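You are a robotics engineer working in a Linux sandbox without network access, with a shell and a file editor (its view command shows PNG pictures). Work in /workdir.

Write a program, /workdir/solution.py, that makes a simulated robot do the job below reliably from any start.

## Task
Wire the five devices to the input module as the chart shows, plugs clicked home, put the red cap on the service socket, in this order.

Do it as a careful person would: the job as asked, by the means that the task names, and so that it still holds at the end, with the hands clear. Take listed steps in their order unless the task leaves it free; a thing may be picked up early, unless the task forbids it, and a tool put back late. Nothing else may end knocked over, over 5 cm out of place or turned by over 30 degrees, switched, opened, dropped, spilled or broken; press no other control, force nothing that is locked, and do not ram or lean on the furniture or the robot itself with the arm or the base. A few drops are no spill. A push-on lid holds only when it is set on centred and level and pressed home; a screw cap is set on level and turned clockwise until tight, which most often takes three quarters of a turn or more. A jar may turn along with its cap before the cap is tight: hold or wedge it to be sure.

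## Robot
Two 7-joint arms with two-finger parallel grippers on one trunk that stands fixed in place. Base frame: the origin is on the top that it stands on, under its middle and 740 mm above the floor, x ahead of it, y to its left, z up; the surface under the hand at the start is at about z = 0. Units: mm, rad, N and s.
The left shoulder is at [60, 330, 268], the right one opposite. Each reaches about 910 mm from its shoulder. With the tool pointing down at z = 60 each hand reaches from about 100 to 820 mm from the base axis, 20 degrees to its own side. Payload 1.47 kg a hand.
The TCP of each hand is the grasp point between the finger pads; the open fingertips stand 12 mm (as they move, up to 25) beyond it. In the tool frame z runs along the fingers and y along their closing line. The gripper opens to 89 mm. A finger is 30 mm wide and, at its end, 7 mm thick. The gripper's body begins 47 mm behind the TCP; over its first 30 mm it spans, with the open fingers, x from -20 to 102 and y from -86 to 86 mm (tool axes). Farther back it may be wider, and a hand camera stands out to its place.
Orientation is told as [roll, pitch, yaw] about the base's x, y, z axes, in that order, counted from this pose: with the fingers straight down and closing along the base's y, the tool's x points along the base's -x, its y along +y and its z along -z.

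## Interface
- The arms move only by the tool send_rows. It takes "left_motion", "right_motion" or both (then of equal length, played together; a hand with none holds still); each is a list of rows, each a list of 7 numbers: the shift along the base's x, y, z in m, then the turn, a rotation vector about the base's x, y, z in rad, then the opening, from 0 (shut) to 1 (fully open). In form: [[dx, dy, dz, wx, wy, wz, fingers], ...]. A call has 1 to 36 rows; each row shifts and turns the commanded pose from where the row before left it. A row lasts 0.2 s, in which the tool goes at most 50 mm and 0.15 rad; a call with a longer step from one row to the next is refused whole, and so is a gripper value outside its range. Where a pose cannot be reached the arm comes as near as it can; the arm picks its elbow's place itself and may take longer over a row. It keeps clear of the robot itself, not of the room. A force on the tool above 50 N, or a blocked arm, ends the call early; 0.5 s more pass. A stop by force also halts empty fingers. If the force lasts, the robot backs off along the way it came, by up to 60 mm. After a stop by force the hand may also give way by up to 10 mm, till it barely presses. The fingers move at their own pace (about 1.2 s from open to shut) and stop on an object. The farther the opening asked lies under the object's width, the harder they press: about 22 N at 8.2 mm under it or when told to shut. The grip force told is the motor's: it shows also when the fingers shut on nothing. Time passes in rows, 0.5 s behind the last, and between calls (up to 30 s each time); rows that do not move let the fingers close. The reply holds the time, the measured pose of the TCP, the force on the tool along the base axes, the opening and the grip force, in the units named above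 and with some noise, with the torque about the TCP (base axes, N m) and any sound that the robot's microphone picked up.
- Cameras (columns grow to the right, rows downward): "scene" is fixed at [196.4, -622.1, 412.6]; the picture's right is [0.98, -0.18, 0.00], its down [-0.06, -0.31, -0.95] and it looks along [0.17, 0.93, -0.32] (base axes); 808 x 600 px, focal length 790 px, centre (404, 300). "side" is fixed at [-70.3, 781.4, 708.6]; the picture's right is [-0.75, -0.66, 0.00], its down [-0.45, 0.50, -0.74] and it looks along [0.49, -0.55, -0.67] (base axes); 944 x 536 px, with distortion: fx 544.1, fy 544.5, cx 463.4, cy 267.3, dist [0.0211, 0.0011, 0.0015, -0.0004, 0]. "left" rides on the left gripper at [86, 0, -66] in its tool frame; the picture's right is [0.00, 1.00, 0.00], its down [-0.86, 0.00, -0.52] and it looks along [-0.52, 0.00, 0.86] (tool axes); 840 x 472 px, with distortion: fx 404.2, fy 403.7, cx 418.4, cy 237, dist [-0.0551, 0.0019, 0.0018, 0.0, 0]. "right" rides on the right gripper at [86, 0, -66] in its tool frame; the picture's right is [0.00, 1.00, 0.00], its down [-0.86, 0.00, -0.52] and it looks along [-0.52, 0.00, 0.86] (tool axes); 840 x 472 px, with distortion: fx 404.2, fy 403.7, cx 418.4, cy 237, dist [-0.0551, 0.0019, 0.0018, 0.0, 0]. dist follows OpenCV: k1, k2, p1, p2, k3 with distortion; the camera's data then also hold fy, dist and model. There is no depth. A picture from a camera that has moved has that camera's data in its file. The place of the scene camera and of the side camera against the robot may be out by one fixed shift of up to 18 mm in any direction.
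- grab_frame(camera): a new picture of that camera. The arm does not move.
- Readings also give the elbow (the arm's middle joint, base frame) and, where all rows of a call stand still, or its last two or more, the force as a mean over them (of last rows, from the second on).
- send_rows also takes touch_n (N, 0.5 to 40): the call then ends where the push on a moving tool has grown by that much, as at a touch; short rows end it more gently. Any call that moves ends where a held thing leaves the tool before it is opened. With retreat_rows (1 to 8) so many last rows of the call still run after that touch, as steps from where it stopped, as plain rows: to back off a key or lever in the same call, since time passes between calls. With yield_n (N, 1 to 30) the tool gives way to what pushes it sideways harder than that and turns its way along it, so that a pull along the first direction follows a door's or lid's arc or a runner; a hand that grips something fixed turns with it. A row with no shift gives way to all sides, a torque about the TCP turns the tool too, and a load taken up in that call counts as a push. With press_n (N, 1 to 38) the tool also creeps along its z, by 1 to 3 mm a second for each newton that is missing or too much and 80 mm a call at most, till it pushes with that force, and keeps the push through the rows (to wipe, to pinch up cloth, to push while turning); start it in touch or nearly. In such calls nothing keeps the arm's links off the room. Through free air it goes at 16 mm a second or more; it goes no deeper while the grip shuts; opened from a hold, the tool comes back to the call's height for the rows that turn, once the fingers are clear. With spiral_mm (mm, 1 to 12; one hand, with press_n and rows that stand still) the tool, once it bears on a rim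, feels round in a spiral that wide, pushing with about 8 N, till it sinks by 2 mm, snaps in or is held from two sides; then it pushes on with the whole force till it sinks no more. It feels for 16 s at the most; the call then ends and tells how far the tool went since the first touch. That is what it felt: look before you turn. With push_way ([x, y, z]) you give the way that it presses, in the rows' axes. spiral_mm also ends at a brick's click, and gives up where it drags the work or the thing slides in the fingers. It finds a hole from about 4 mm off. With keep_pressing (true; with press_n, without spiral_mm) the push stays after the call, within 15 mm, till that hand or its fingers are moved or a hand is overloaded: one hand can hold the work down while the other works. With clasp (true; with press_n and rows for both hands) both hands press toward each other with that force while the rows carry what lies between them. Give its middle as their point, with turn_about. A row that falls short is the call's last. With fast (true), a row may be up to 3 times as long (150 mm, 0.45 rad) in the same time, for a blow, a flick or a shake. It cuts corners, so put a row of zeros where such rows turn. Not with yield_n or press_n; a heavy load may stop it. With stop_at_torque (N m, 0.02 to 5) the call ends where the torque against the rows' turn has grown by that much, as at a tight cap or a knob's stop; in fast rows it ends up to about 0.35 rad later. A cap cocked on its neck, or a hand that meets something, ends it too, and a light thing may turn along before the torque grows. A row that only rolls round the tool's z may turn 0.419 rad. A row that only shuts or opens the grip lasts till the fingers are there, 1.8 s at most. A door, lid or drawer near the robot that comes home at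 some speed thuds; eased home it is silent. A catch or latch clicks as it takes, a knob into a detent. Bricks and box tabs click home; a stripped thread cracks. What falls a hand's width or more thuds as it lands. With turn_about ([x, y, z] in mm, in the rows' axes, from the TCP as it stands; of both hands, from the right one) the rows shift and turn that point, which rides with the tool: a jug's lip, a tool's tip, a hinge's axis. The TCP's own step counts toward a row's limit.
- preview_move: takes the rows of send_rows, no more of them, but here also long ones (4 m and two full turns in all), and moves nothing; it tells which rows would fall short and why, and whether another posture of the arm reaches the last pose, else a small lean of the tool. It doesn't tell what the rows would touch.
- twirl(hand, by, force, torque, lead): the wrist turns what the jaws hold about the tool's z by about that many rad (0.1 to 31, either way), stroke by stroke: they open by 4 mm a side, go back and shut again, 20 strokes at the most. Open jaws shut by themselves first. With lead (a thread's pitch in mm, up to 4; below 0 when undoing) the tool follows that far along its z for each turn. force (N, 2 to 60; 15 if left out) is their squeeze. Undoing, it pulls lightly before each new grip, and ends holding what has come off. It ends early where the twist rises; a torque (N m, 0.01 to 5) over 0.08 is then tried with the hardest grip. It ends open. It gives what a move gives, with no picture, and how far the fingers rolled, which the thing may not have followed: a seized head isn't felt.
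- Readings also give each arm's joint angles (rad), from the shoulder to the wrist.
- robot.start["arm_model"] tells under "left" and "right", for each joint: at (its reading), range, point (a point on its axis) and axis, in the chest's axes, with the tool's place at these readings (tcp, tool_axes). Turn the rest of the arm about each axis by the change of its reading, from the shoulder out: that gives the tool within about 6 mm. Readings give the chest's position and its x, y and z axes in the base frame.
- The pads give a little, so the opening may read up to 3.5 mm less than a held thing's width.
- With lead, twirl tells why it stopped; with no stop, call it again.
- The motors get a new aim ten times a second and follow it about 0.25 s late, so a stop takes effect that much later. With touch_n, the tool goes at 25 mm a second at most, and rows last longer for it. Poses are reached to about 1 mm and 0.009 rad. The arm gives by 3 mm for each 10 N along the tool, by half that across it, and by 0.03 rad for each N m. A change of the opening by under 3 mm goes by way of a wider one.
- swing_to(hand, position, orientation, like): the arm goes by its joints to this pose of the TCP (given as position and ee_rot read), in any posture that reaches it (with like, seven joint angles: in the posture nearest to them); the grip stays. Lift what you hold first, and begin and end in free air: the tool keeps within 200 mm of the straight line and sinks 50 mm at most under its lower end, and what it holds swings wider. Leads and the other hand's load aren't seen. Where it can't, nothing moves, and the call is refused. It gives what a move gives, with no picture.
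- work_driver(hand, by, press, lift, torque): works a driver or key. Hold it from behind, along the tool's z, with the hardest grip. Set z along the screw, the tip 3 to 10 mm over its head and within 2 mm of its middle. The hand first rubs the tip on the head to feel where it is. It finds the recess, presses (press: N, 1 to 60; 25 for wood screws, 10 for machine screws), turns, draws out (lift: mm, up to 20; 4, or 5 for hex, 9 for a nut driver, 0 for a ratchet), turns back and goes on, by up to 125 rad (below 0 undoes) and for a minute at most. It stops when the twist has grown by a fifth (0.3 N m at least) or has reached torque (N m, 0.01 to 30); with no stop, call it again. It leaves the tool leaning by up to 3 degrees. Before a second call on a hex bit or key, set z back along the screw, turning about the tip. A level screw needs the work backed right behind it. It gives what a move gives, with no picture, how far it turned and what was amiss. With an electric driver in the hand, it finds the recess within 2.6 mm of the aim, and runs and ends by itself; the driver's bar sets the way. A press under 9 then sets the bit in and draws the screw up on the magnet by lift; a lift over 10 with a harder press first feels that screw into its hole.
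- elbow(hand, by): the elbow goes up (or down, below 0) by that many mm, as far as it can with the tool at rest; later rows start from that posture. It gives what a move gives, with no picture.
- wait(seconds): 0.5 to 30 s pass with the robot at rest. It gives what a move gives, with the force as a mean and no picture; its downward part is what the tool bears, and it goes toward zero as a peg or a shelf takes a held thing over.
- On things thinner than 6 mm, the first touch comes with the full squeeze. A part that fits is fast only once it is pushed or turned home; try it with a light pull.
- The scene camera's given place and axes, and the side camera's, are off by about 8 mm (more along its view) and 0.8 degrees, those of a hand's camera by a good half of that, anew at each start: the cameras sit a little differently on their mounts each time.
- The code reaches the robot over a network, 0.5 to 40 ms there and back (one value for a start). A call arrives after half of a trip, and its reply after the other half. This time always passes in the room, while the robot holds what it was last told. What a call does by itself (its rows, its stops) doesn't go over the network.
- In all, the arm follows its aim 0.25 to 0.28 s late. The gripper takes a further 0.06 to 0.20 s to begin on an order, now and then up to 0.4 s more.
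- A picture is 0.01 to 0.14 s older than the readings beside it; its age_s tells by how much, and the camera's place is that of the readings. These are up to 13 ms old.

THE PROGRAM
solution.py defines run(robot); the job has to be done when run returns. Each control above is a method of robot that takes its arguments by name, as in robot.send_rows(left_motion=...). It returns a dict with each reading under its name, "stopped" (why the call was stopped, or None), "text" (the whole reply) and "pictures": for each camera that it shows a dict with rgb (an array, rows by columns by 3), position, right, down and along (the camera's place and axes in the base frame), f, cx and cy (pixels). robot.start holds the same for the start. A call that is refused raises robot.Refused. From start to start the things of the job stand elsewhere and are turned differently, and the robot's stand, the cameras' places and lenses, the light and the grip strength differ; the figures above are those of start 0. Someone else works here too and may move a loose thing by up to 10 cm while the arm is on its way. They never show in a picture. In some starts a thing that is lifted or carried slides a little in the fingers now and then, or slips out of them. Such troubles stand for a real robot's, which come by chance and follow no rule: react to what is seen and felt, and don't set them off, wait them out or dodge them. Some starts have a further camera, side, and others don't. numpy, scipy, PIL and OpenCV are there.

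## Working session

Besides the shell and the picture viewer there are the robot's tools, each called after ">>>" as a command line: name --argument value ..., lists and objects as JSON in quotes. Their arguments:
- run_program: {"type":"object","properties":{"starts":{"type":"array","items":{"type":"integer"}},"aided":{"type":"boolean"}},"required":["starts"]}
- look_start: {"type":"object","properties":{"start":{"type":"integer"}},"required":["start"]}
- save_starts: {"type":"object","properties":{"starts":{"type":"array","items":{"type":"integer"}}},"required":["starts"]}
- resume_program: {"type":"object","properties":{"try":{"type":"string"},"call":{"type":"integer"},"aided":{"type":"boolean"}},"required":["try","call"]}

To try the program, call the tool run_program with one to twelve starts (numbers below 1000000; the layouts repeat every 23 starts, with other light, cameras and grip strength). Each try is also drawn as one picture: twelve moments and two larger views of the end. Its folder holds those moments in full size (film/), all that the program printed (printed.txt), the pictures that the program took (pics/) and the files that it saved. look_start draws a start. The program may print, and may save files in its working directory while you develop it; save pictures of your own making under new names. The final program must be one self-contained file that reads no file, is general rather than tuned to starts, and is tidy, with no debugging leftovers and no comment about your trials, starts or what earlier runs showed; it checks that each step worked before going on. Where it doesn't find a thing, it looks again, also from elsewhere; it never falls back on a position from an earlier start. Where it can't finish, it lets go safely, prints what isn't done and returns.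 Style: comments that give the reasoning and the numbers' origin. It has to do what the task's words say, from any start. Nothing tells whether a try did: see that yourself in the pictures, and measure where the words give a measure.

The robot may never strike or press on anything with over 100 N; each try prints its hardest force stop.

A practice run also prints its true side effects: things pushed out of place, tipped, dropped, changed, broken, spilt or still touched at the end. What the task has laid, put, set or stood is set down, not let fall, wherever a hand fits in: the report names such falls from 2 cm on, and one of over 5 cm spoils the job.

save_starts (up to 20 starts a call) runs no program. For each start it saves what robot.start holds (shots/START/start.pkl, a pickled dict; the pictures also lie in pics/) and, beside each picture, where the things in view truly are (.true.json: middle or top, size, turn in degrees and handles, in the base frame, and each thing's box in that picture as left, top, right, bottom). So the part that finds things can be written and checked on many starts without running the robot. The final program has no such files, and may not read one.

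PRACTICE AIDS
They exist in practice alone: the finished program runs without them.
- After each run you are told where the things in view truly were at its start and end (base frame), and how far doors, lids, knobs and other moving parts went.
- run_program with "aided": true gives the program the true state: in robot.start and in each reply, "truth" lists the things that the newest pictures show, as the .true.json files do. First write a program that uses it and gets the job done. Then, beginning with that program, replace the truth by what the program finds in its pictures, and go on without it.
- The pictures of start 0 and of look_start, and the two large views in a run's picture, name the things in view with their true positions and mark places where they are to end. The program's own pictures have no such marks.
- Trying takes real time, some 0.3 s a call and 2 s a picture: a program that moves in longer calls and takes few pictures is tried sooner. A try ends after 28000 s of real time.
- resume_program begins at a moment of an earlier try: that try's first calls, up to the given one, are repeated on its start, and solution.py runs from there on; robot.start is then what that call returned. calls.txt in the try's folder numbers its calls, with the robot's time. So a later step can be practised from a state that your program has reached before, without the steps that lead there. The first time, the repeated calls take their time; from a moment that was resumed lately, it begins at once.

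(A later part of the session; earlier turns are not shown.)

```bash
cd /workdir && cat src/10_head.py src/20_view.py
```

```text
"""Wire five devices to the input module as the chart shows, then cap the service socket.

Each hand first finds the row of sockets and calibrates its camera on them. All further work
is done in the station's frame: origin on the table under socket X3, x into the sockets, y to
the left along the row, z up. Units are mm and N; angles are degrees unless they are joints.
"""
import contextlib
import functools
import itertools
from dataclasses import dataclass, field

import cv2
import numpy as np
from scipy.optimize import least_squares
from scipy.spatial.transform import Rotation

# ---------------------------------------------------------------- the job and its parts

# The wiring chart: each lead with its socket on the module and its device.
CHART = {
    "yellow": ("X1", "RIDEAU"),
    "orange": ("X2", "VOYANT"),
    "purple": ("X3", "CAPTEUR"),
    "black": ("X4", "CAMERA"),
    "blue": ("X5", "PORTE"),
}

# The module and the devices are screwed down in one row with their faces flush. Their
# measures were triangulated from hand-camera pictures; where the row stands is found anew.
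SOCKET_Y = {"RIDEAU": 290, "CAPTEUR": 200, "X1": 100, "X2": 50, "X3": 0, "X4": -50, "X5": -100,
            "VOYANT": -190, "CAMERA": -270, "PORTE": -350}
SOCKET_Z = 45.0
HOLE_R = 4.6
HOUSINGS = (  # middle y, half width, height; all are about 46 deep
    (290, 18, 208), (200, 17, 119), (0, 131, 87), (-190, 20, 137), (-270, 23, 122), (-350, 17, 110))
HOUSING_DEPTH = 46
FOOT_MARGIN = (4, 15, 4)  # the foot plates: how far they stand out ahead and sideways, their height
CAP_HOME = np.array([22.0, 0.0, 93.3])  # the middle of the cap when it is on the service socket
SERVICE_LENGTH = 10.0

# A plug is a solid of revolution. Places along its axis count from its middle toward the nose.
TAIL, NECK, SHOULDER, NUT_FRONT, NOSE = -28.5, -19.5, -15.5, 17.5, 28.5
TAIL_R, NECK_R, BODY_R, NUT_R, NOSE_R, CABLE_R = 3.3, 4.2, 7.25, 7.5, 4.4, 2.2
CABLE_LENGTH = 355.0
CAP_R, CAP_HEIGHT = 9.3, 15.4

# Colours, after the table's is scaled to TABLE_RGB: the hue, how far it may stray, and the
# saturation of a pixel that is half plastic and half table, which is where an edge lies.
TABLE_RGB = np.array([0.88, 1.0, 0.86], np.float32)
HUES = {"red": (2, 11, 0.5), "orange": (22, 11, 0.56), "yellow": (46, 13, 0.58),
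        "blue": (218, 20, 0.44), "purple": (280, 30, 0.3)}

AHEAD, LEFT, UP = np.eye(3)


class Trouble(Exception):
    """A step did not work out; the caller may try it afresh."""


class OutOfReach(Trouble):
    """An arm stopped short of where it was sent."""


def unit(v):
    return v / np.linalg.norm(v, axis=-1, keepdims=True)


def turn(axis, degrees):
    return Rotation.from_rotvec(np.radians(degrees) * np.asarray(axis, float)).as_matrix()


def ramp(value, zero, one):
    return np.clip((value - zero) / (one - zero), 0, 1)


def socket_point(name):
    return np.array([0.0, SOCKET_Y[name], SOCKET_Z])


@dataclass
class Plug:
    """Where a plug is: its middle and the unit vector toward its nose."""
    centre: np.ndarray
    axis: np.ndarray
    score: float = 0.0
    cable: np.ndarray = None  # points along the cable behind it
    covers: dict = field(default_factory=dict)  # leads that lie over it: how far behind its tail

    @property
    def heading(self):
        return np.degrees(np.arctan2(self.axis[1], self.axis[0]))

    @property
    def pitch(self):
        """Above zero with the nose up."""
        return np.degrees(np.arcsin(self.axis[2]))

    def at(self, s):
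        return self.centre + s * self.axis


def seated(socket):
    """A plug that is home has its nut against the face."""
    return Plug(socket_point(socket) - NUT_FRONT * AHEAD, AHEAD)


# ---------------------------------------------------------------- pictures

CAMERA_IN_TOOL = np.array([86.0, 0.0, -66.0])
CAMERA_AXES_IN_TOOL = turn(LEFT, -31.16) @ turn(UP, 90)  # columns: right, down, along
OWN, BLACK, DIM, OPEN = range(4)  # layers: a lead's colour, black, not metal, not behind a finger


def box_corners(xs, ys, zs):
    return np.array(list(itertools.product(xs, ys, zs)), float)


class View:
    """A hand camera's picture with the camera's corrected place in the station's frame."""

    def __init__(self, picture, gap, calibration):
        self.rgb = picture["rgb"].astype(np.float32)
        self.gap = gap
        self.focal = np.array([picture["f"], picture.get("fy", picture["f"])])
        self.middle = np.array([picture["cx"], picture["cy"]])
        self.dist = np.array(picture.get("dist", np.zeros(5)), float)
        self.told_eye = np.array(picture["position"], float)
        axes = np.array([picture["right"], picture["down"], picture["along"]]).T
        self.told_axes = Rotation.from_matrix(axes).as_matrix()
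        self.maps = {}
        self.place(calibration)

    def place(self, calibration):
        """Apply a calibration: mount shift (3), mount turn (3), station origin (3), station yaw."""
        to_station = turn(UP, -calibration[9])
        told_eye = to_station @ (self.told_eye - calibration[6:9])
        told_axes = to_station @ self.told_axes
        self.eye = told_eye + told_axes @ calibration[:3]
        self.axes = told_axes @ turn(calibration[3:6], 1)
        self.tool_axes = told_axes @ CAMERA_AXES_IN_TOOL.T
        self.tcp = told_eye - self.tool_axes @ CAMERA_IN_TOOL

    def project(self, points):
        q = (points - self.eye) @ self.axes
        depth = np.maximum(q[..., 2], 1.0)
        # The lens model folds back far outside the picture, so such points are held off it.
        x, y = np.clip(q[..., 0] / depth, -2, 2), np.clip(q[..., 1] / depth, -1.2, 1.2)
        k1, k2, p1, p2, k3 = self.dist
        r2 = x * x + y * y
        radial = 1 + r2 * (k1 + r2 * (k2 + r2 * k3))
        bent = np.stack([x * radial + 2 * p1 * x * y + p2 * (r2 + 2 * x * x),
                         y * radial + p1 * (r2 + 2 * y * y) + 2 * p2 * x * y], -1)
        return bent * self.focal + self.middle

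    def sample(self, image, points):
        """The image's values where these points appear; zero outside the picture."""
        pixels = self.project(points).astype(np.float32)
        grid = pixels.reshape(-1, pixels.shape[-2], 2)
        values = cv2.remap(image, grid, None, cv2.INTER_LINEAR)
        return values.reshape(points.shape[:-1] + image.shape[2:])

    def slide_to_height(self, point, z):
        """The point at height z that hides, or is hidden by, the given one."""
        return self.eye + (point - self.eye) * (z - self.eye[2]) / (point[2] - self.eye[2])

    def outline(self, corners, margin=0):
        """Mask of the picture that a convex solid covers."""
        mask = np.zeros(self.rgb.shape[:2], np.uint8)
        hull = cv2.convexHull(self.project(corners).round().astype(np.int32))
        cv2.fillConvexPoly(mask, hull, 1)
        if margin:
            cv2.polylines(mask, [hull], True, 1, 2 * margin)
        return mask > 0

    def open_view(self):
        """1 where the hand's own fingers do not hide the scene."""
        hidden = np.zeros(self.rgb.shape[:2], bool)
        tip = fingertip_reach(self.gap)
        for side in (-1, 1):
            inner = self.gap / 2 - 1
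            pad = box_corners((-16, 16), (side * inner, side * (inner + 12)), (tip, tip - 40))
            link = box_corners((-15, 15), (side * inner, side * (inner + 24)), (tip - 33, tip - 70))
            for part in (pad, link):
                hidden |= self.outline(self.tcp + part @ self.tool_axes.T, 3)
        return (~hidden).astype(np.float32)

    def open_table(self):
        """1 where neither the fingers nor the housings, which share the leads' colours, show."""
        hidden = self.open_view == 0
        for y, half, height in HOUSINGS:
            for z in range(0, height, 30):  # in slices, as the lens bends long edges
                for edge in np.arange(y - half, y + half, 45):
                    hidden |= self.outline(box_corners(
                        (0, HOUSING_DEPTH), (edge, min(edge + 45, y + half)), (z, min(z + 30, height))), 1)
        return (~hidden).astype(np.float32)

    def grey(self):
        return self.rgb.mean(2)

    def balanced(self):
        """The picture scaled so that the green table top has the colour TABLE_RGB."""
        red, green, blue = self.rgb[::4, ::4].reshape(-1, 3).T
        table = (green > 1.02 * red) & (green > 1.05 * blue) & (green > 50)
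        if table.sum() < 200:
            raise Trouble("the table is not in the picture")
        return self.rgb * TABLE_RGB / np.float32([np.median(c[table]) for c in (red, green, blue)])

    def hsv(self):
        return cv2.split(cv2.cvtColor(cv2.GaussianBlur(self.balanced, (0, 0), 0.6), cv2.COLOR_RGB2HSV))

    def colour(self, name):
        """How much each pixel looks like this colour, from 0 to 1."""
        if name not in self.maps:
            hue, saturation, value = self.hsv
            if name == "black":
                # Black plastic has about 0.3 of the table's brightness. Shadows can be nearly as
                # dark, but keep the table's excess of green, 0.13.
                red, green, blue = cv2.split(cv2.GaussianBlur(self.balanced, (0, 0), 0.8))
                greenness = (green - (red + blue) / 2) / (green + 0.05)
                likeness = (ramp(value, 0.8, 0.36) * ramp(greenness, 0.11, 0.055)
                            * ramp(saturation * value, 0.17, 0.1))
            else:
                middle, stray, edge = HUES[name]
                off = np.abs((hue - middle + 180) % 360 - 180)
                likeness = (ramp(off, 1.3 * stray, 0.8 * stray)
                            * ramp(saturation * value / (value + 0.02), edge - 0.19, edge + 0.19))
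            self.maps[name] = likeness.astype(np.float32)
        return self.maps[name]

    def layers(self, lead):
        """The maps OWN, BLACK, DIM and OPEN, stacked for one look-up."""
        if (lead, "layers") not in self.maps:
            dim = ramp(self.balanced.min(2), 0.55, 0.1)  # any plastic, as against the bright nut
            self.maps[lead, "layers"] = np.dstack([self.colour(lead), self.colour("black"), dim, self.open_view])
        return self.maps[lead, "layers"]

    def shows(self, point, margin=12):
        """Whether the point and its surroundings are in the picture, clear of the fingers."""
        around = point + box_corners((-margin, margin), (-margin, margin), (0,))
        return self.sample(self.open_view, around).mean() > 0.7

    def shows_well(self, point, margin=12):
        """Whether it is also near the picture's middle column, where little hides it."""
        return abs(point[1] - self.eye[1]) < 170 and self.shows(point, margin)


def fingertip_reach(gap):
    """How far the fingertips stand beyond the TCP; the fingers swing forward as they shut."""
    return 24.5 - 12.5 * (gap / 89) ** 2.3


def plane_grid(origin, along_rows, rows, along_columns, columns):
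    return (np.asarray(origin, float) + np.asarray(rows)[:, None, None] * along_rows
            + np.asarray(columns)[None, :, None] * along_columns)


def peaks(response, floor, spacing):
    """Rows and columns of the local maxima above a floor, the strongest first."""
    top = cv2.dilate(response, np.ones((2 * spacing + 1, 2 * spacing + 1), np.uint8))
    rows, columns = np.nonzero((response >= top) & (response > floor))
    found = []
    for k in np.argsort(-response[rows, columns]):
        if all(max(abs(rows[k] - r), abs(columns[k] - c)) > spacing for r, c in found):
            found.append((rows[k], columns[k]))
    return found


# ---------------------------------------------------------------- sockets and calibration

def hole_contrast(view, points):
    """How much brighter than a point of the face its rim is, in the rim's darkest direction."""
    angles = np.radians(np.arange(0, 360, 45))[:, None]
    around = np.cos(angles) * LEFT + np.sin(angles) * UP
    at = lambda radius: np.array([view.sample(view.grey, points + radius * a) for a in around])
    inside = at(2.3).mean(0)
    rim = np.maximum(at(5.3), at(6.5)).min(0)
    seen = np.min([view.sample(view.open_view, points + 7 * a) for a in around], 0)
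    return (seen * (rim - inside) / (rim + inside + 10)).astype(np.float32)


def centre_hole(view, point):
    """The middle of the hole near this point of the face, from a circle fitted to its edge."""
    angles = np.radians(np.arange(0, 360, 15))
    around = np.cos(angles)[:, None] * LEFT + np.sin(angles)[:, None] * UP
    radii = np.arange(2.8, 6.5, 0.1)
    terms = np.c_[around[:, 1:], np.ones(len(angles))]
    for _ in range(3):
        profile = view.sample(view.grey, point + around[:, None] * radii[:, None])
        edge = radii[np.gradient(cv2.blur(profile, (7, 1)), axis=1).argmax(1)]
        dy, dz, radius = fit = np.linalg.lstsq(terms, edge, rcond=None)[0]
        point = point + dy * LEFT + dz * UP
    is_round = np.std(edge - terms @ fit) < 0.35 and abs(radius - HOLE_R) < 0.8
    return point if is_round else None


def find_hole(view, socket, reach):
    """Where this socket's hole shows on the face, if it does within reach of its expected place."""
    offsets = np.arange(-reach, reach + 0.1, 0.5)
    grid = plane_grid(socket_point(socket), UP, offsets, LEFT, offsets)
    contrast = hole_contrast(view, grid)
    best = np.unravel_index(contrast.argmax(), contrast.shape)
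    return centre_hole(view, grid[best]) if contrast[best] > 0.12 else None


def match_socket_row(view):
    """Shift and yaw that lay the row of sockets on the holes seen, or None.

    The view's frame need only be roughly the station's: holes are sought on a wide band of its
    face plane and then slid along their rays to the known height of the sockets.
    """
    grid = plane_grid((0, 0, 0), UP, np.arange(-20.0, 110), LEFT, np.arange(-600.0, 600))
    found = peaks(hole_contrast(view, grid), 0.15, 6)[:30]
    holes = np.array([complex(*view.slide_to_height(grid[k], SOCKET_Z)[:2]) for k in found])
    row = 1j * np.array(list(SOCKET_Y.values()))
    best_count, best = 5.5, None  # the module's five holes alone would match one place off, too
    for a, b in itertools.permutations(holes, 2):
        for u, v in itertools.combinations(row, 2):
            factor = (a - b) / (u - v)
            if abs(abs(factor) - 1) < 0.08 and abs(np.angle(factor)) < 0.3:
                misses = np.abs(a + factor * (row - u) - holes[:, None]).min(0)
                count = ramp(misses, 8, 3).sum()
                if count > best_count:
                    best_count, best = count, (a - factor * u, np.degrees(np.angle(factor)))
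    return None if best is None else (np.array([best[0].real, best[0].imag, 0]), best[1])


def adjust(calibration, sightings):
    """Camera mount and station place that best explain all holes seen, with the rms in px."""
    def misses(guess):
        out = []
        for view, points, pixels in sightings:
            view.place(guess)
            out.append((view.project(points) - pixels).ravel())
        # Weak priors, for 0.3 px of noise: mounts are off by about 5 mm and 0.5 degrees, and
        # the station stands on the robot's own top.
        return np.concatenate(out + [guess[:3] * 0.3 / 5, guess[3:6] * 0.3 / 0.5, guess[8:9] * 0.3 / 0.5])

    fit = least_squares(misses, calibration, loss="soft_l1", f_scale=0.5)
    return fit.x, np.sqrt(np.mean(misses(fit.x) ** 2))


def sight_sockets(view, reach):
    """(view, points, pixels) of the holes that show, for adjust()."""
    holes = {name: find_hole(view, name, reach) for name in SOCKET_Y}
    names = [name for name in holes if holes[name] is not None]
    return (view, np.array([socket_point(name) for name in names]).reshape(-1, 3),
            view.project(np.array([holes[name] for name in names]).reshape(-1, 3)))
```

```bash
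cd /workdir && cat src/30_find.py
```

```text
# ---------------------------------------------------------------- plugs

# The edges of a plug that a picture is probed for, measured on rectified pictures. Points of the
# outline, taken on both sides, are (place, radius, slope of the profile, layer of the picture);
# points of rims across the plug are (place, radius, angle from the camera's side, layer).
BODY_SIDES = [(s, 7.1, 0, OWN) for s in (-14, -10, -6, -2, 3)]
SHOULDER_SIDES = [(-15.4, 7.0, 0.35, OWN), (-16.5, 6.35, 0.76, OWN), (-18, 5.2, 0.76, OWN)]
TAIL_SIDES = [(-24, 3.6, 0.1, OWN), (-27, 3.25, 0.1, OWN), (-33, 2.0, 0, OWN)]
RIM_ANGLES = (-45, -32, -19, -6, 6, 19, 32, 45)
LYING_EDGES = (np.array(BODY_SIDES + SHOULDER_SIDES + TAIL_SIDES + [(25, 4.0, 0, BLACK)]),
               np.array([(5.1, BODY_R, angle, OWN) for angle in RIM_ANGLES]
                        + [(28.2, 3.4, angle, BLACK) for angle in RIM_ANGLES[::2]]))
# A held plug is seen from behind: the nut hides the nose, the pads mirror the body's sides, and
# the outline runs round the body's rear rim, which takes in all slopes up to the shoulder's.
HELD_EDGES = (np.array([(-16.5, 7.0, slope, OWN) for slope in (0.1, 0.3, 0.42, 0.55)]
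                       + [(TAIL, 3.2, slope, OWN) for slope in (0.3, 0.45, 0.55)]
                       + [BODY_SIDES[-1], TAIL_SIDES[0], (-35, 2.1, 0, OWN)]),
              np.array([(5.8, BODY_R, angle, DIM) for angle in RIM_ANGLES]))


def edge_match(view, lead, centres, axes, probe, held=False):
    """How well the picture shows a plug in each of these poses, from about 0 to 1.

    Each edge point counts the colour just inside it less the colour just outside.
    """
    sides, rims = HELD_EDGES if held else LYING_EDGES
    toward = unit(view.eye - centres)
    across = unit(np.cross(axes, toward))
    facing = np.cross(across, axes)
    lean = ((axes * toward).sum(1) / (facing * toward).sum(1))[:, None]
    triples = lambda *parts: np.stack(np.broadcast_arrays(*parts), -1)

    s, radius, slope, side_layer = np.tile(sides, (2, 1)).T
    cos = np.clip(slope * lean, -0.9, 0.9)  # a cone's outline wanders round it in a slant view
    sin = np.sqrt(1 - cos ** 2) * np.repeat([1, -1], len(sides))
    side_points, side_outward = triples(s, radius * cos, radius * sin), unit(triples(-slope, cos, sin))

    s, radius, angle, rim_layer = rims.T
    # Seen from ahead, it is the far half of the nose's rim that stands out.
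    cos = np.cos(np.radians(angle)) * np.where((lean > 0) & (s > NUT_FRONT), -1, 1)
    rim_points = triples(s, radius * cos, radius * np.sin(np.radians(angle)))
    rim_outward = triples(np.minimum(np.hypot(1, lean), 2), 0 * cos, 0)

    frames = np.stack([axes, facing, across], 1)
    points = centres[:, None] + np.concatenate([side_points, rim_points], 1) @ frames
    outward = probe * np.concatenate([side_outward, rim_outward], 1) @ frames
    inside, outside = (view.sample(view.layers(lead), points + way * outward) for way in (-1, 1))
    layer = np.concatenate([side_layer, rim_layer]).astype(int)
    steps = (inside - outside)[:, np.arange(len(layer)), layer]
    return (steps if held else steps * np.minimum(inside, outside)[..., OPEN]).mean(1)


def pointing(heading, pitch):
    heading, pitch = np.radians(heading), np.radians(pitch)
    return np.stack([np.cos(heading) * np.cos(pitch), np.sin(heading) * np.cos(pitch),
                     np.sin(pitch) + 0 * heading], -1)


def climb(merit, start, spread, rounds=10):
    """Cross-entropy search. The merit gets a batch of guesses and a probe distance that shrinks."""
    random = np.random.default_rng(0)
    best, scatter = np.array(start, float), np.diag(np.square(spread))
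    for probe in np.geomspace(2.0, 0.6, rounds):
        guesses = random.multivariate_normal(best, scatter, 200, method="eigh")
        elite = guesses[np.argsort(merit(guesses, probe))[-20:]]
        scatter = 0.3 * scatter + 0.7 * (elite - best).T @ (elite - best) / len(elite)
        best = elite.mean(0)
    return best


def lying_misfit(centres, axes):
    """A plug cannot sink into the table, and mostly it lies flat on it."""
    lowest = centres[:, 2] - NUT_R + np.minimum(NUT_FRONT * axes[:, 2], SHOULDER * axes[:, 2])
    return (0.02 * np.maximum(-lowest - 0.5, 0) + 0.004 * np.minimum(np.abs(lowest), 5)
            + 0.4 * np.minimum(np.abs(axes[:, 2]), 0.08))


def fit_plug(views, lead, guess, spread=(2, 2, 2, 6, 4)):
    """The pose near the guess that agrees best with the pictures."""
    def match(poses, probe):
        axes = pointing(poses[:, 3], poses[:, 4])
        return np.mean([edge_match(view, lead, poses[:, :3], axes, probe) for view in views], 0)

    def merit(poses, probe):
        return match(poses, probe) - lying_misfit(poses[:, :3], pointing(poses[:, 3], poses[:, 4]))

    pose = climb(merit, [*guess.centre, guess.heading, guess.pitch], spread)
    return Plug(pose[:3], pointing(*pose[3:]), match(pose[None], 1.3)[0])


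def fit_held_plug(view, lead, expected):
    """The pose of the plug between the pads, which may have pitched and slid since the grasp.

    The pads fix its side and heading. One picture tells little of its distance from the camera, so
    of the poses that look alike the one that has slid least is taken, and down rather than along.
    """
    across = view.tool_axes[:, 1]
    up = np.cross(expected.axis, across) * np.sign(np.cross(expected.axis, across)[2])
    frame = np.array([expected.axis, across, up])

    def poses(changes):
        return expected.centre + changes[:, :3] @ frame, pointing(changes[:, 3], changes[:, 4]) @ frame

    def merit(changes, probe):
        unlikely = np.abs(changes) @ (0.03, 0.01, 0.012, 0.01, 0.004)
        return edge_match(view, lead, *poses(changes), probe, held=True) - unlikely

    starts = [(0, 0, rise, 0, pitch) for rise in (0, -4, -8) for pitch in (-8, 0, 12)]
    found = np.array([climb(merit, start, (1.5, 0.6, 2, 1, 5)) for start in starts])
    centre, axis = poses(found[[merit(found, 0.8).argmax()]])
    return Plug(centre[0], axis[0], edge_match(view, lead, centre, axis, 1.0, held=True)[0])


BENCH_X, BENCH_Y = np.arange(-350.0, 40), np.arange(-520.0, 480)  # where loose things may lie


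def disc_mean(image, radius):
    disc = cv2.getStructuringElement(cv2.MORPH_ELLIPSE, (2 * radius + 1, 2 * radius + 1))
    return cv2.filter2D(image, -1, disc / np.float32(disc.sum()))


def from_above(view, name, z):
    """A colour's map of the bench at 1 px to the mm, true to scale for things at height z."""
    return view.sample(view.colour(name) * view.open_table, plane_grid((0, 0, z), AHEAD, BENCH_X, LEFT, BENCH_Y))


def find_plugs(views, lead):
    """All plugs of this lead that the pictures show, the surest first."""
    plugs = []
    for view in views:
        # A disc of 11 mm fits into a plug's body, while a cable fills only half of it.
        for row, column in peaks(disc_mean(from_above(view, lead, 10), 5), 0.62, 9)[:6]:
            spot = np.array([BENCH_X[row], BENCH_Y[column], 10])
            if any(np.linalg.norm(view.slide_to_height(spot, p.centre[2]) - p.at(-5)) < 12 for p in plugs):
                continue
            seeing = [other for other in views if other.shows(spot)] or [view]
            heights = (7.5, 12, 18, 25, 32, 39, SOCKET_Z) if len(seeing) > 1 else (7.5,)
            z, heading, s = np.array(list(itertools.product(heights, range(0, 360, 10), (-10, -7, -4, -1)))).T
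            axes = pointing(heading, 0)
            centres = view.slide_to_height(spot, z[:, None]) - s[:, None] * axes
            match = np.mean([edge_match(other, lead, centres, axes, 2.5) for other in seeing], 0)
            k = np.argmax(match - lying_misfit(centres, axes))
            if match[k] > 0.2:
                plug = fit_plug(seeing, lead, Plug(centres[k], axes[k]))
                if plug.score > 0.3:
                    plugs.append(plug)
    plugs.sort(key=lambda plug: -plug.score)
    return [plug for k, plug in enumerate(plugs)
            if all(np.linalg.norm(plug.centre - surer.centre) > 15 for surer in plugs[:k])]


def seating(views, lead, socket):
    """How far the plug stands out of its socket: inf if it is not there, None if that is hidden."""
    home = seated(socket)
    seeing = [view for view in views if view.shows(home.at(-8), 10)]
    if not seeing:
        return None
    out, sag, side = np.array(list(itertools.product(np.arange(-3, 12, 0.5), range(-3, 16, 3), (-6, -3, 0, 3, 6)))).T
    axes = pointing(side, sag)
    centres = socket_point(socket) - (NUT_FRONT + out[:, None]) * axes
    match = np.mean([edge_match(view, lead, centres, axes, 1.2) for view in seeing], 0)
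    # One picture cannot tell a plug that stands out from one that sags; a plug that is home does neither.
    best = np.argmax(match - 0.004 * (np.abs(out) + np.abs(sag) + np.abs(side)))
    return out[best] if match[best] > 0.3 else np.inf


# ---------------------------------------------------------------- cables

TRACE_STEP = 6.0


def showing(views, lead, points):
    """How much each point has the lead's colour, as a mean over the pictures that show it."""
    open_to = np.array([view.sample(view.open_table, points) for view in views])
    colours = np.array([view.sample(view.colour(lead), points) for view in views])
    return (open_to * colours).sum(0) / np.maximum(open_to.sum(0), 1)


def trace_cable(views, lead, plug):
    """Points along the half of the cable behind this plug, from a beam search for its colour."""
    bends, rises = np.array(list(itertools.product(range(-24, 25, 6), (-3, -1.5, 0, 1.5, 3)))).T
    paths, headings, merits = plug.at(TAIL)[None, None], np.array([plug.heading + 180]), np.zeros(1)
    for _ in range(int(CABLE_LENGTH / 2 / TRACE_STEP)):
        turned = headings[:, None] + bends
        points = paths[:, -1, None] + TRACE_STEP * pointing(turned, 0) + rises[:, None] * UP
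        points[..., 2] = np.maximum(points[..., 2], CABLE_R)
        aside = 1.3 * pointing(turned + 90, 0)
        # Both flanks should have the colour; a cable bends and rises little, and tends to the table.
        gains = (merits[:, None] + sum(showing(views, lead, points + side * aside) for side in (-1, 1)) / 2
                 - (bends / 45) ** 2 - 0.03 * np.abs(rises) - 0.004 * points[..., 2]).ravel()
        points, turned, order = points.reshape(-1, 3), turned.ravel(), np.argsort(-gains)[:600]
        unlike = np.unique(np.c_[points[order] / 1.5, turned[order] / 6].round(), axis=0, return_index=True)[1]
        best = order[np.sort(unlike)[:80]]
        paths = np.concatenate([paths[best // len(bends)], points[best, None]], 1)
        headings, merits = turned[best], gains[best]
    return paths[0]


def find_covers(views, lead, plug):
    """For each lead that lies over this plug's body or cable, how far behind the tail it first does."""
    line = np.vstack([plug.centre, plug.cable])
    knots = np.r_[TAIL, TRACE_STEP * np.arange(len(plug.cable))]
    run = np.arange(TAIL, knots[-1])
    points = np.stack([np.interp(run, knots, column) for column in line.T], 1)
    covers = {}
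    for other in set(CHART) - {lead}:
        places = []
        for view in views:
            hidden = view.sample((view.colour(other) - view.colour(lead)) * view.open_table, points)
            # Where the trace has lost the cable, its own colour does not come back on both sides.
            own = view.sample(view.colour(lead), points) > 0.5
            between = (np.cumsum(own) > 0) & (np.cumsum(own[::-1])[::-1] > 3)
            places += run[between & (np.convolve(hidden, np.ones(3) / 3, "same") > 0.4)][:1].tolist()
        if len(places) >= min(len(views), 2):
            covers[other] = np.median(places)
    return covers


def clutter(views, leads, points):
    """How sure it is that one of these leads passes through each point: all views must agree."""
    open_to = np.array([view.sample(view.open_table, points) for view in views])
    shown = [np.array([view.sample(view.colour(lead), points) for view in views]) for lead in leads]
    return np.max([np.maximum(colour, 1 - open_to).min(0) for colour in shown], 0) * open_to.max(0)


# ---------------------------------------------------------------- the cap

def cap_match(view, centres, axes, probe):
    """How well the red in the picture ends on the outline of a cap in each of these poses."""
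    toward = unit(view.eye - centres)
    first = unit(np.cross(toward, (0.9, 0.1, -0.4)))
    angles = np.radians(np.arange(0, 360, 12))[:, None]
    outward = np.cos(angles) * first[:, None] + np.sin(angles) * np.cross(toward, first)[:, None]
    along = (outward * axes[:, None]).sum(2, keepdims=True)
    # In each direction the outline is made by the cylinder's point that lies farthest out.
    points = (centres[:, None] + CAP_HEIGHT / 2 * np.clip(20 * along, -1, 1) * axes[:, None]
              + CAP_R * unit(outward - 0.999 * along * axes[:, None]))
    inside, outside = (view.sample(view.colour("red"), points + way * probe * outward) for way in (-1, 1))
    return (inside - outside).mean(1)


def fit_cap(views, guess, firm=(0, 0, 0.01), across=LEFT, lean=0.0):
    """The pose near the guess that agrees best with the pictures.

    firm is what each mm away from the guess costs along x, y and z; with lean, the cap may also
    have turned by about so many degrees round the axis across.
    """
    def axes(changes):
        return Rotation.from_rotvec(np.radians(changes[:, 3:]) * across).apply(guess.axis)

    def match(changes, probe):
        return np.mean([cap_match(view, guess.centre + changes[:, :3], axes(changes), probe) for view in views], 0)

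    def merit(changes, probe):
        return match(changes, probe) - np.abs(changes) @ (*firm, 0.002)

    change = climb(merit, np.zeros(4), (2.5, 2, 2.5, lean), 12)[None]
    return Plug(guess.centre + change[0, :3], axes(change)[0], match(change, 1.3)[0])


def find_cap(views):
    """The cap on the bench, or None: a red spot with no more red around it, unlike the tray."""
    caps = []
    for view in views:
        red = from_above(view, "red", CAP_HEIGHT / 2)
        for row, column in peaks(disc_mean(red, 9) - disc_mean(red, 26), 0.45, 15)[:4]:
            spot = np.array([BENCH_X[row], BENCH_Y[column], CAP_HEIGHT / 2])
            seeing = [other for other in views if other.shows(spot)] or [view]
            caps.append(fit_cap(seeing, Plug(spot, UP), (0, 0, 0.01 if len(seeing) > 1 else 0.05)))
    return max((cap for cap in caps if cap.score > 0.55), key=lambda cap: cap.score, default=None)
```

```bash
cd /workdir && cat src/40_plan.py src/50_hand.py
```

```text
# ---------------------------------------------------------------- the order of the plugs
#
# The leads are light and stiff, and a seated plug pops out when some 5 N bear on its tail. So the
# order matters: a wired cable hangs over what lies before its socket, a lead that is lifted drags
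# the one on top of it, and a plug carried over the lead on top of its own twists the two together.
# Where no order avoids that, a plug is first staged: laid down before its own socket.

LYING, STAGED, WIRED = range(3)
LANE_X = -85.0  # plugs travel sideways with their middle here, the nose 10 mm behind wired tails
ALONG_PLUG = np.array([[NOSE], [14], [0], [-14]])


def staged(socket):
    return Plug(np.array([-80.0, SOCKET_Y[socket], NUT_R]), AHEAD)


def lead_course(first, second):
    """The lead from nose to nose, seen from above: a Bezier curve as long as the cable."""
    t = np.linspace(0, 1, 48)[:, None]
    handles = np.arange(10.0, 300, 5)[:, None, None]
    a, b = first.at(TAIL), second.at(TAIL)
    curves = ((1 - t) ** 3 * a + 3 * (1 - t) ** 2 * t * (a - handles * first.axis)
              + 3 * (1 - t) * t ** 2 * (b - handles * second.axis) + t ** 3 * b)
    lengths = np.linalg.norm(np.diff(curves, axis=1), axis=2).sum(1)
    cable = curves[np.abs(lengths - CABLE_LENGTH).argmin()]
    return np.vstack([first.at(ALONG_PLUG), cable, second.at(ALONG_PLUG[::-1])])[:, :2]


def crossings(line, other):
    """Where along a polyline, from 0 to 1, another one crosses it."""
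    line, other = line @ (1, 1j), other @ (1, 1j)
    side = lambda a, b: ((b[None] - a[:-1, None]) * np.diff(a).conj()[:, None]).imag > 0
    first, second = side(line, other), side(other, line)
    crossed = (first[:, 1:] != first[:, :-1]) & (second[:, 1:] != second[:, :-1]).T
    return np.nonzero(crossed)[0] / (len(line) - 1)


def finger_cost(plug, course, wired):
    """How badly another lead, with these ends wired, is in the way of fingers that take this plug."""
    offset = course - plug.at(-6)[:2]
    along = unit(plug.axis[:2])
    # The open fingers cover 34 x 44 mm of the table; at the height of a socket they are wider.
    inside = np.minimum(17 - np.abs(offset @ along), 22 - np.abs(offset @ (-along[1], along[0])))
    run = np.concatenate([[0], np.cumsum(np.linalg.norm(np.diff(course, axis=0), axis=1))])
    from_end = np.array([run, run[-1] - run])
    on_plug, from_socket = from_end.min(0) < 50, np.where(np.array(wired)[:, None], from_end, np.inf).min(0)
    inside += np.where(on_plug, NUT_R, CABLE_R) + 8 * ramp(from_socket, 110, 60)
    weight = 3 + 5 * np.maximum(on_plug, ramp(from_socket, 230, 130)) + 8 * ramp(from_socket, 90, 60)
    return (weight * ramp(inside, -10, 8) ** 2).max()


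def carry_path(start, goal):
    return np.array([start.centre[:2], (LANE_X, start.centre[1]), (LANE_X, goal.centre[1]), goal.centre[:2]])


def plan_moves(plugs, wired):
    """For each move (socket, STAGED or WIRED) that can come next, the least cost of the whole job.

    plugs gives for every socket the plug meant for it. This is dynamic programming over the
    3^10 states of the ten plugs. The costs rank the risks: 2.5 for handling a plug once more,
    about 3 for disturbing a loose cable, 8 and more for bearing on a plug or on a wired cable.
    """
    sockets = [socket for pair in CHART.values() for socket in pair]
    leads = list(CHART)
    poses = [(plugs[socket], staged(socket), seated(socket)) for socket in sockets]
    now = [WIRED if socket in wired else LYING for socket in sockets]
    pairs = list(itertools.product(range(3), repeat=2))
    courses = [{(a, b): lead_course(poses[2 * k][a], poses[2 * k + 1][b]) for a, b in pairs} for k in range(5)]

    @functools.cache
    def crossed(end, state, mate, j, other):
        """Where lead j crosses this end's lead, from 0 at this end to 1 at its mate."""
        k, second = divmod(end, 2)
        own = courses[k][mate, state][::-1] if second else courses[k][state, mate]
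        return crossings(own, courses[j][other])

    def burial(end, mate, j, other):
        """How near its plug lead j lies over an end that has not been moved, from 0 (not at all) to 1."""
        covers, at_present = poses[end][LYING].covers, (now[2 * j], now[2 * j + 1])
        nearness = lambda mate, other: ramp(crossed(end, LYING, mate, j, other).min(initial=1), 0.6, 0.1)
        if other == at_present:
            return ramp(covers.get(leads[j], np.inf), 220, 20)
        # What is moved comes to lie on top, unless this end is on top of it already.
        return nearness(mate, other) * (leads[j] in covers or nearness(now[end ^ 1], at_present) == 0)

    @functools.cache
    def in_the_way(end, state, j, other):
        return finger_cost(poses[end][state], courses[j][other], [mode == WIRED for mode in other])

    def spread(table, ends):
        """A table over the states of some plugs, shaped to broadcast over those of all ten."""
        return table.transpose(np.argsort(ends)).reshape([3 if end in ends else 1 for end in range(10)])

    def move_cost(end, start, goal):
        beside = [finger_cost(poses[end][start], mate.at(ALONG_PLUG)[:, :2], (False, False)) for mate in poses[end ^ 1]]
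        total = spread(np.float32(beside) + 2.5 * (goal == STAGED), (end ^ 1,))
        path = carry_path(poses[end][start], poses[end][goal])
        for j in set(range(5)) - {end // 2}:
            table = np.zeros((3, 3, 3), np.float32)
            for other in pairs:
                passes = len(crossings(path, courses[j][other])) > 0
                fingers = in_the_way(end, start, j, other) + (goal == STAGED) * in_the_way(end, goal, j, other)
                for mate in range(3):
                    over = passes or len(crossed(end, goal, mate, j, other)) > len(crossed(end, start, mate, j, other))
                    buried = burial(end, mate, j, other) * (start == LYING)
                    twists, drags = 7 * over * np.sqrt(buried), 3 * buried ** 2 * (other != (WIRED, WIRED))
                    table[(mate, *other)] = fingers + 1.5 * over + twists + drags
            total = total + spread(table, (end ^ 1, 2 * j, 2 * j + 1))
        return total

    moves = {(end, start, goal): move_cost(end, start, goal) for end in range(10) if sockets[end] not in wired
             for start, goal in itertools.combinations(range(3), 2)}
    where = lambda end, state: (slice(None),) * end + (slice(state, state + 1),)
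    remaining = np.full((3,) * 10, np.inf, np.float32)
    remaining[(WIRED,) * 10] = 0
    for _ in range(20):  # no plan has more moves
        for (end, start, goal), cost in moves.items():
            here = remaining[where(end, start)]
            np.minimum(here, cost + remaining[where(end, goal)], out=here)
    at = lambda end, state: (*now[:end], state, *now[end + 1:])
    return {(sockets[end], goal): float(cost[at(end, 0)] + remaining[at(end, goal)])
            for (end, start, goal), cost in moves.items() if start == LYING}


# ---------------------------------------------------------------- the hands

FULL_GAP = 88.7
TOOL_DOWN = np.diag([-1.0, 1.0, -1.0])  # the tool's axes where its orientation reads zero
TRAVEL_Z = 175.0  # before the station nothing but the arms is nearly this high

# The last joint cannot pass the place where the hand heads the way of the forearm. So an arm has
# two postures, with the elbow outside or inside the hand, and changes between them by a swing.
# Each has: joint angles (the same for both arms), a resting place and the span of y that it serves
# well, both in the base frame with y counted toward the arm's own side.
POSTURES = {
    "inward": ((0.9, -0.99, -0.62, 2.31, -0.51, 1.7, -2.69), (330, 380, 330), (-130, 380)),
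    "outward": ((-0.95, -0.66, 0.16, 2.31, 0.1, 1.48, 2.32), (280, 520, 330), (330, 620)),
}


@dataclass
class Pose:
    """The TCP and the tool's axes, as columns."""
    tcp: np.ndarray
    axes: np.ndarray

    def moved(self, shift):
        return Pose(self.tcp + shift, self.axes)

    def at_height(self, z):
        return self.moved((z - self.tcp[2]) * UP)

    def to_tool(self, thing):
        return Plug((thing.centre - self.tcp) @ self.axes, thing.axis @ self.axes)

    def from_tool(self, thing):
        return Plug(self.tcp + self.axes @ thing.centre, self.axes @ thing.axis)


def aim(x, y, z, tilt=0, heading=0, roll=0):
    """A pose with the camera behind the fingers; with a tilt these point ahead as well as down."""
    return Pose(np.array([x, y, z], float), turn(UP, heading) @ turn(AHEAD, roll) @ turn(LEFT, -tilt) @ TOOL_DOWN)


def heard(reply, sound):
    return any(line.startswith("heard") and sound in line for line in reply["text"].splitlines())


class Hand:
    """One arm with its gripper and camera, addressed in the station's frame."""

    def __init__(self, robot, name):
        self.robot, self.name = robot, name
        self.side = 1 if name == "left" else -1
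        self.reply = robot.start
        self.gap = FULL_GAP
        self.calibration = np.zeros(10)
        self.pops = []  # where the hand was when a latch was heard to let go

    def reading(self, what):
        return np.array(self.reply[f"{self.name}_{what}"], float)

    @property
    def to_base(self):
        return turn(UP, self.calibration[9])

    def from_base(self, pose):
        return Pose((pose.tcp - self.calibration[6:9]) @ self.to_base, self.to_base.T @ pose.axes)

    @property
    def pose(self):
        axes = Rotation.from_euler("xyz", self.reading("ee_rot")).as_matrix() @ TOOL_DOWN
        return self.from_base(Pose(self.reading("position"), axes))

    @property
    def posture(self):
        return "inward" if self.reading("joint angles")[6] < 0 else "outward"

    def own_side(self, y):
        """A y of the station as the distance from the robot's middle toward this arm's side."""
        return self.side * (y + self.calibration[7])

    def rows(self, way, step, swing):
        """Rows from the measured pose through the way's poses; so errors do not add up."""
        rows, here = [], self.pose
        for there in way:
            shift = self.to_base @ (there.tcp - here.tcp)
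            spin = self.to_base @ Rotation.from_matrix(there.axes @ here.axes.T).as_rotvec()
            count = int(max(np.linalg.norm(shift) / step, np.linalg.norm(spin) / swing)) + 1
            rows += [[*(shift / count / 1000).tolist(), *(spin / count).tolist(), self.gap / FULL_GAP]] * count
            here = there
        return rows

    def reaches(self, *way):
        preview = self.robot.preview_move(**{f"{self.name}_motion": self.rows(way, 1000, 4)})
        return "fall short" not in preview["text"]

    def move(self, *way, gap=None, step=45, settle=2, **feel):
        """Go through these poses, then stand still for some rows. Only a touch may end it early.

        A long move misses its end by some 1.5 mm in each direction, a short one by half of that.
        """
        if gap is not None:
            self.gap = gap
        rows = self.rows(way, step, 0.14) + [[0] * 6 + [self.gap / FULL_GAP]] * settle
        for first in range(0, len(rows), 36):
            self.reply = self.robot.send_rows(**{f"{self.name}_motion": rows[first:first + 36]}, **feel)
            if heard(self.reply, "pop"):
                self.pops.append(self.pose.tcp)
            stopped = self.reply["stopped"]
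            if stopped and feel and "passed its limit" not in stopped and "left the tool" not in stopped:
                break
            if stopped:
                raise Trouble(stopped)
        if way and "out of reach" in self.reply["text"] and np.linalg.norm(self.pose.tcp - way[-1].tcp) > 4:
            raise OutOfReach(f"the {self.name} arm fell short")
        return self.reply

    def travel(self, goal, **options):
        """Go to a pose by way of the travelling height."""
        here = self.pose
        if np.linalg.norm(goal.tcp[:2] - here.tcp[:2]) < 40:
            return self.move(goal, **options)
        way = [pose.at_height(TRAVEL_Z) for pose in (here, goal) if pose.tcp[2] < TRAVEL_Z - 10]
        return self.move(*way, goal, **options)

    def resting_place(self, posture):
        x, y, z = POSTURES[posture][1]
        return aim(x, self.side * y, z)

    def swing(self, posture):
        self.reply = self.robot.swing_to(hand=self.name, position=self.resting_place(posture).tcp.tolist(),
                                         orientation=[0, 0, 0], like=list(POSTURES[posture][0]))

    def park(self):
        place = self.from_base(self.resting_place(self.posture))
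        if np.linalg.norm(self.pose.tcp - place.tcp) > 20:
            try:
                self.travel(place, settle=0)
            except OutOfReach:
                # A swing may stray by 200 mm and sink by 50, so it starts above the tallest device.
                with contextlib.suppress(OutOfReach):
                    self.move(self.pose.at_height(place.tcp[2]), settle=0)
                self.swing(self.posture)

    def take_posture(self, posture):
        """Park with this posture's very joint angles; the elbow drifts in use, up to the joints' ends."""
        self.park()
        if np.abs(self.reading("joint angles") - POSTURES[posture][0]).max() > 0.25:
            self.swing(posture)

    def look(self):
        picture = self.robot.grab_frame(camera=self.name)["pictures"][self.name]
        return View(picture, float(self.reading("opening")), self.calibration)

    def look_down(self, x, ys, z=TRAVEL_Z, tilt=-18, gap=FULL_GAP):
        """Pictures of the bench from above these places, or from as near as the posture allows."""
        low, high = POSTURES[self.posture][2]
        own = self.own_side(np.array(ys, float))
        # Closer than 300 mm ahead of the base the wrist meets its own shoulder, and nearer than
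        # 75 mm to the faces the gripper's back would stand over the tallest device.
        x = np.clip(x, -130, -75)
        ys = np.array(ys) + self.side * (max(low - 70 - own.min(), 0) + min(high + 50 - own.max(), 0))
        views = []
        for y in sorted(ys, key=lambda y: abs(y - self.pose.tcp[1])):
            with contextlib.suppress(OutOfReach):
                self.travel(aim(x, y, z, tilt), gap=gap)
            views.append(self.look())
        return views

    def calibrate(self, station):
        """Find the sockets, given a rough place of the station, and fit the camera's mount to them.

        Turning and tilting the hand between the pictures tells the mount's errors from the station's.
        """
        self.calibration[6:10] = station
        middle = self.side * np.clip(self.own_side(self.side * 60), -30, 170) - station[1]
        for x, aside, z in ((-160, 0, 200), (-150, -110, 220), (-150, 110, 220), (-130, -220, 260)):
            self.travel(aim(x, middle + self.side * aside, z, 22), gap=0)
            view = self.look()
            row = match_socket_row(view)
            if row:
                break
        else:
            raise Trouble(f"the {self.name} camera does not find the sockets")
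        self.calibration[6:9] += self.to_base @ row[0]
        self.calibration[9] += row[1]
        view.place(self.calibration)
        sightings = [sight_sockets(view, 12)]
        self.calibration, error = adjust(self.calibration, sightings)
        middle = self.side * np.clip(self.own_side(self.side * 40), -30, 190) - self.calibration[7]
        for x, aside, z, *angles in ((-115, -60, 115, 30, 25, 0), (-115, 60, 115, 30, -25, 0),
                                     (-85, 25, 90, 22, 0, 0), (-80, -25, TRAVEL_Z, -10, 0, 12 * self.side)):
            pose = aim(x, middle + aside, z, *angles)
            if self.reaches(pose):
                with contextlib.suppress(OutOfReach):
                    self.move(pose)
                sightings.append(sight_sockets(self.look(), 12 if len(sightings) < 3 else 6))
                self.calibration, error = adjust(self.calibration, sightings)
        if sum(len(points) for _, points, _ in sightings) < 15 or error > 0.8:
            raise Trouble(f"the {self.name} camera could not be calibrated")
```

```bash
cd /workdir && cat src/60_grasp.py
```

```text
# ---------------------------------------------------------------- grasps and the room they need

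OPEN_GAP = 25.0  # 5 mm of play on either side of a plug
HOVER = 52.0  # lifted by this, the fingertips are above all cables
NEAR_COVER = 70.0  # a lead that crosses farther behind a plug leaves it slack enough to pass over

# Boxes are pairs of their lowest and highest corner. These are the housings and their feet.
HOUSING_BOXES = np.array([((-ahead, y - half - aside, -50), (HOUSING_DEPTH, y + half + aside, height))
                          for y, half, top in HOUSINGS for ahead, aside, height in ((0, 0, top), FOOT_MARGIN)], float)
# In the tool's frame, as the side camera shows them: the gripper's body, its motor and its camera.
BODY_BOXES = np.array([((-25, -50, -130), (25, 50, -47)), ((-56, -25, -130), (-25, 25, -78)),
                       ((25, -35, -105), (102, 35, -64))], float)


def finger_boxes(gap):
    """The tips, the pads and two pairs of links in the tool's frame, each pair with what lies between."""
    tip = fingertip_reach(gap)
    return np.array([((-15, -gap / 2 - thick, tip - far), (15, gap / 2 + thick, tip - near))
                     for thick, near, far in ((7, 0, 12), (11, 12, 33), (24, 36, 55), (41, 60, 80))])


def box_points(xs, ys, zs, spacing):
    """Points that fill a box, its corners among them."""
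    return box_corners(*(np.linspace(a, b, int(abs(b - a) / spacing) + 2) for a, b in (xs, ys, zs)))


@functools.cache
def gripper_points(gap):
    return np.concatenate([box_points(*box.T, 9) for box in finger_boxes(gap)]
                          + [box_points(*box.T, 20) for box in BODY_BOXES])


def distances(points, boxes):
    """From each point to the nearest box; below zero inside one."""
    beyond = np.maximum(boxes[:, 0] - points[:, None], points[:, None] - boxes[:, 1])
    return (np.linalg.norm(np.maximum(beyond, 0), axis=2) + np.minimum(beyond.max(2), 0)).min(1)


def housing_room(pose, gap, lifts=(0, 25, HOVER)):
    """The least distance from the gripper, also when lifted by so much, to the housings."""
    points = np.concatenate([pose.tcp + lift * UP + gripper_points(gap) @ pose.axes.T for lift in lifts])
    return distances(points[points[:, 0] > -25], HOUSING_BOXES).min(initial=20)


def beads(plugs):
    """Middles and radii of balls that together fill these plugs."""
    places = np.arange(TAIL - 4, NOSE, 4)
    radii = np.interp(places, (TAIL - 4, TAIL, NECK, SHOULDER + 2, NUT_FRONT - 4, NUT_FRONT + 2),
                      (CABLE_R, TAIL_R, NECK_R, BODY_R, NUT_R, NOSE_R))
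    return np.reshape([plug.at(places[:, None]) for plug in plugs], (-1, 3)), np.tile(radii, len(plugs))


def plug_room(pose, gap, plugs, lifts=(0, 10, 20, 30, 40)):
    """The least distance from the gripper, also when lifted by so much, to these plugs."""
    middles, radii = beads(plugs)
    boxes = np.concatenate([finger_boxes(gap), BODY_BOXES])
    return min((distances((middles - pose.tcp - lift * UP) @ pose.axes, boxes) - radii).min(initial=20)
               for lift in lifts)


def tip_height(pose):
    return (pose.tcp + box_corners(*finger_boxes(2 * NUT_R)[0].T) @ pose.axes.T)[:, 2].min()


def holding(grip, place, roll=0):
    """The pose that brings a plug, held at grip in the tool's frame, to this place."""
    across = unit(np.cross(grip.axis, UP))
    in_tool = np.array([grip.axis, across, np.cross(grip.axis, across)])
    axes = turn(UP, place.heading) @ turn(LEFT, -place.pitch) @ turn(AHEAD, roll) @ in_tool
    return Pose(place.centre - axes @ grip.centre, axes)


def plugging_pose(grip, socket, wired):
    """(pose, roll, room) with the plug home. The hand rolls round the plug to pass a tall device."""
    others = [seated(other) for other in wired - {socket}]
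    options = []
    for roll in (0, -15, -30, -38, 15, 30):
        pose = holding(grip, seated(socket), roll)
        options.append((pose, roll, min(housing_room(pose, OPEN_GAP, (0, 25)), plug_room(pose, OPEN_GAP, others))))
        if options[-1][2] > 4:
            break
    return max(options, key=lambda option: option[2] - 0.02 * abs(option[1]))


@dataclass
class Grasp:
    pose: Pose
    gap: float
    cost: float
    grip: Plug = None  # the plug in the tool's frame
    pluggable: bool = False  # else the plug can only be laid down better
    pull: np.ndarray = None  # for a grasp on the cable: the shift that draws the plug clear


# Where along a plug the pads may take it, and the cost. The best is the front of the body, with
# the pads 8 mm short of the nut's front, so that they do not meet the housing.
GRASP_PLACES = {-6: 0, -10: 0.4, -3: 0.4, -14: 1.2, 8: 0.5, 18: 2}


def over_thing(point, tilt, heading, depth):
    """The pose with the fingertips so far beyond this point, or as near to that as the table allows."""
    pose = aim(*point, tilt, heading)
    pose = pose.moved((depth - fingertip_reach(2 * NUT_R)) * pose.axes[:, 2])
    return pose.moved(min(tip_height(pose), 0) / -pose.axes[2, 2] * pose.axes[:, 2])


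def shoulder_tilts(point):
    """Tilted with its wrist ahead, the hand reaches what lies too near its own shoulder."""
    return [-12, -25] if point[0] < -130 else []


def crowding(pose, gap, wired, loose):
    """The cost of fingers that meet a wired plug or a loose one."""
    return (14 * ramp(plug_room(pose, gap, [seated(socket) for socket in wired]), 4, -3)
            + 10 * ramp(plug_room(pose, gap, loose), 3, -3))


def plug_grasps(plug, lead, wired, loose, views):
    """Ways to take this plug from among the other things. The views, if any, show the cables."""
    grasps = []
    for flip, s, gap in itertools.product((0, 180), GRASP_PLACES, (OPEN_GAP, 20.0)):
        heading, pitch = (plug.heading + flip + 180) % 360 - 180, plug.pitch * (-1 if flip else 1)
        if abs(heading) > 115:
            continue
        # A tilt of 10 degrees to the plug keeps the gripper's back off the devices when plugging.
        for tilt in [pitch + 10, pitch + 3, pitch + 17, 24] + [10] * int(abs(pitch) > 10) + shoulder_tilts(plug.centre):
            pose = over_thing(plug.at(s), tilt, heading, 7.5)
            if not -26 < tilt < 33 or housing_room(pose, gap) < 1.5:
                continue
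            cost = (GRASP_PLACES[s] + 0.1 * abs(tilt - pitch - 10) + 0.7 * (gap < OPEN_GAP) + 2 * bool(flip)
                    + crowding(pose, gap, wired, loose) + cable_cost(pose, gap, views, set(CHART) - {lead}))
            grasps.append(Grasp(pose, gap, cost, pose.to_tool(plug), s < 0 < tilt - pitch < 25 and not flip))
    return grasps


def cable_grasps(plug, lead, wired, loose, views):
    """Ways to draw a plug out backward, by its cable, from under or among other leads."""
    gap, others, grasps = 16.0, set(CHART) - {lead}, []
    cover = max((run for run in plug.covers.values() if run < NEAR_COVER), default=TAIL)
    length = max(cover + NOSE - TAIL + 8, 55)
    for k in range(3, 22, 2):
        point, way = plug.cable[k], plug.cable[k + 2] - plug.cable[k - 2]
        heading = np.degrees(np.arctan2(way[1], way[0]))
        if point[2] > 24 or showing(views, lead, plug.cable[None, k - 2:k + 3]).mean() < 0.6:
            continue
        for tilt in [0, 12] + shoulder_tilts(point - length * AHEAD):
            pose = over_thing(point, tilt, (heading + 90) % 180 - 90, 40)
            if housing_room(pose, gap) < 3 or (tilt < 0 and point[0] > -110):
                continue
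            # The pads close on all that is between them, and they have to be behind the cover.
            cost = (0.1 * k + 0.06 * abs(tilt) + 6 * (k * TRACE_STEP < cover + 22) + crowding(pose, gap, wired, loose)
                    + cable_cost(pose, gap, views, others, between=25))
            for veer in (0, -30, 30, -60, 60):
                pull = length * pointing(heading + veer, 0)
                swept = point + np.linspace(0.3, 1, 12)[:, None, None] * pull + np.arange(6.0, 42, 3)[:, None] * UP
                ploughing = clutter(views, others, swept).max() + crowding(pose.moved(pull), gap, wired, loose) / 4
                if pull[0] < 0:
                    grasps.append(Grasp(pose, gap, cost + abs(veer) / 40 + 2 * ploughing, pull=pull))
    return grasps


def cable_cost(pose, gap, views, leads, between=1.5):
    """About 3 for each cable that the fingers would come down on, and so much for one between them."""
    if not views:
        return 0
    tip, half, cost = fingertip_reach(gap), gap / 2, 0
    for weight, across in ((3, (half, half + 10)), (3, (-half - 10, -half)), (between, (-half, half))):
        sole = pose.tcp + box_points((-16, 16), across, (tip, tip), 2)[::2] @ pose.axes.T
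        columns = sole[:, None] + np.arange(1.0, 48, 3)[:, None] * UP
        # A cable along the whole finger covers 32 x 4.4 mm, which is 35 of these columns.
        cost += weight * min(clutter(views, leads, columns).max(1).sum() / 35, 1.5)
    return cost


def is_covered(plug, lead, views):
    """Whether another cable passes over the plug's front, so that lifting it would hook that cable."""
    front = plug.at(np.arange(2.0, NOSE + 16, 2)[:, None])
    columns = front[:, None] + np.arange(3.0, 42, 3)[:, None] * UP
    aside = 11 * unit(np.cross(plug.axis, UP))  # clear of the plug's own nose, which is black
    return all(clutter(views, set(CHART) - {lead}, columns + side * aside).max() > 0.6 for side in (-1, 1))


def laid_at(grip, place):
    """The place, with the plug's nose raised if else the hand would lean toward the devices."""
    pitch = max(np.degrees(np.arcsin(-grip.axis[2])), 0)
    return Plug(place.centre - SHOULDER * np.sin(np.radians(pitch)) * UP, pointing(place.heading, pitch))


def carrying_way(grip, start, place, roll=0):
    """Poses that take a held plug over the wired cables, which are up to 48 mm high, to a place."""
    lane = lambda x, y, heading: Plug(np.array([min(x, LANE_X), y, 57.0]), pointing(heading, place.pitch))
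    here = start.from_tool(grip)
    way = [start.moved((57 - here.centre[2]) * UP)]
    if here.centre[0] > LANE_X - 20:
        way.append(holding(grip, lane(LANE_X, here.centre[1], (here.heading + place.heading) / 2)))
    return way + [holding(grip, lane(*place.centre[:2], place.heading), roll), holding(grip, place, roll)]


def holding_cap(grip, centre):
    """The pose that brings the cap, held at grip in the tool's frame, upright to this place."""
    axes = Rotation.align_vectors([UP], [TOOL_DOWN @ grip.axis])[0].as_matrix() @ TOOL_DOWN
    return Pose(centre - axes @ grip.centre, axes)


def cap_way(start, end):
    """Poses that take the cap along the lane, just above the cables, to 25 mm over its place."""
    low = 85.0
    high = max(low, end.tcp[2] + 25)
    lane = lambda pose, z: aim(LANE_X, pose.tcp[1], z)
    return [start.at_height(low), lane(start, low), lane(end, low), lane(end, high), end.at_height(high),
            end.moved(25 * UP)]
```

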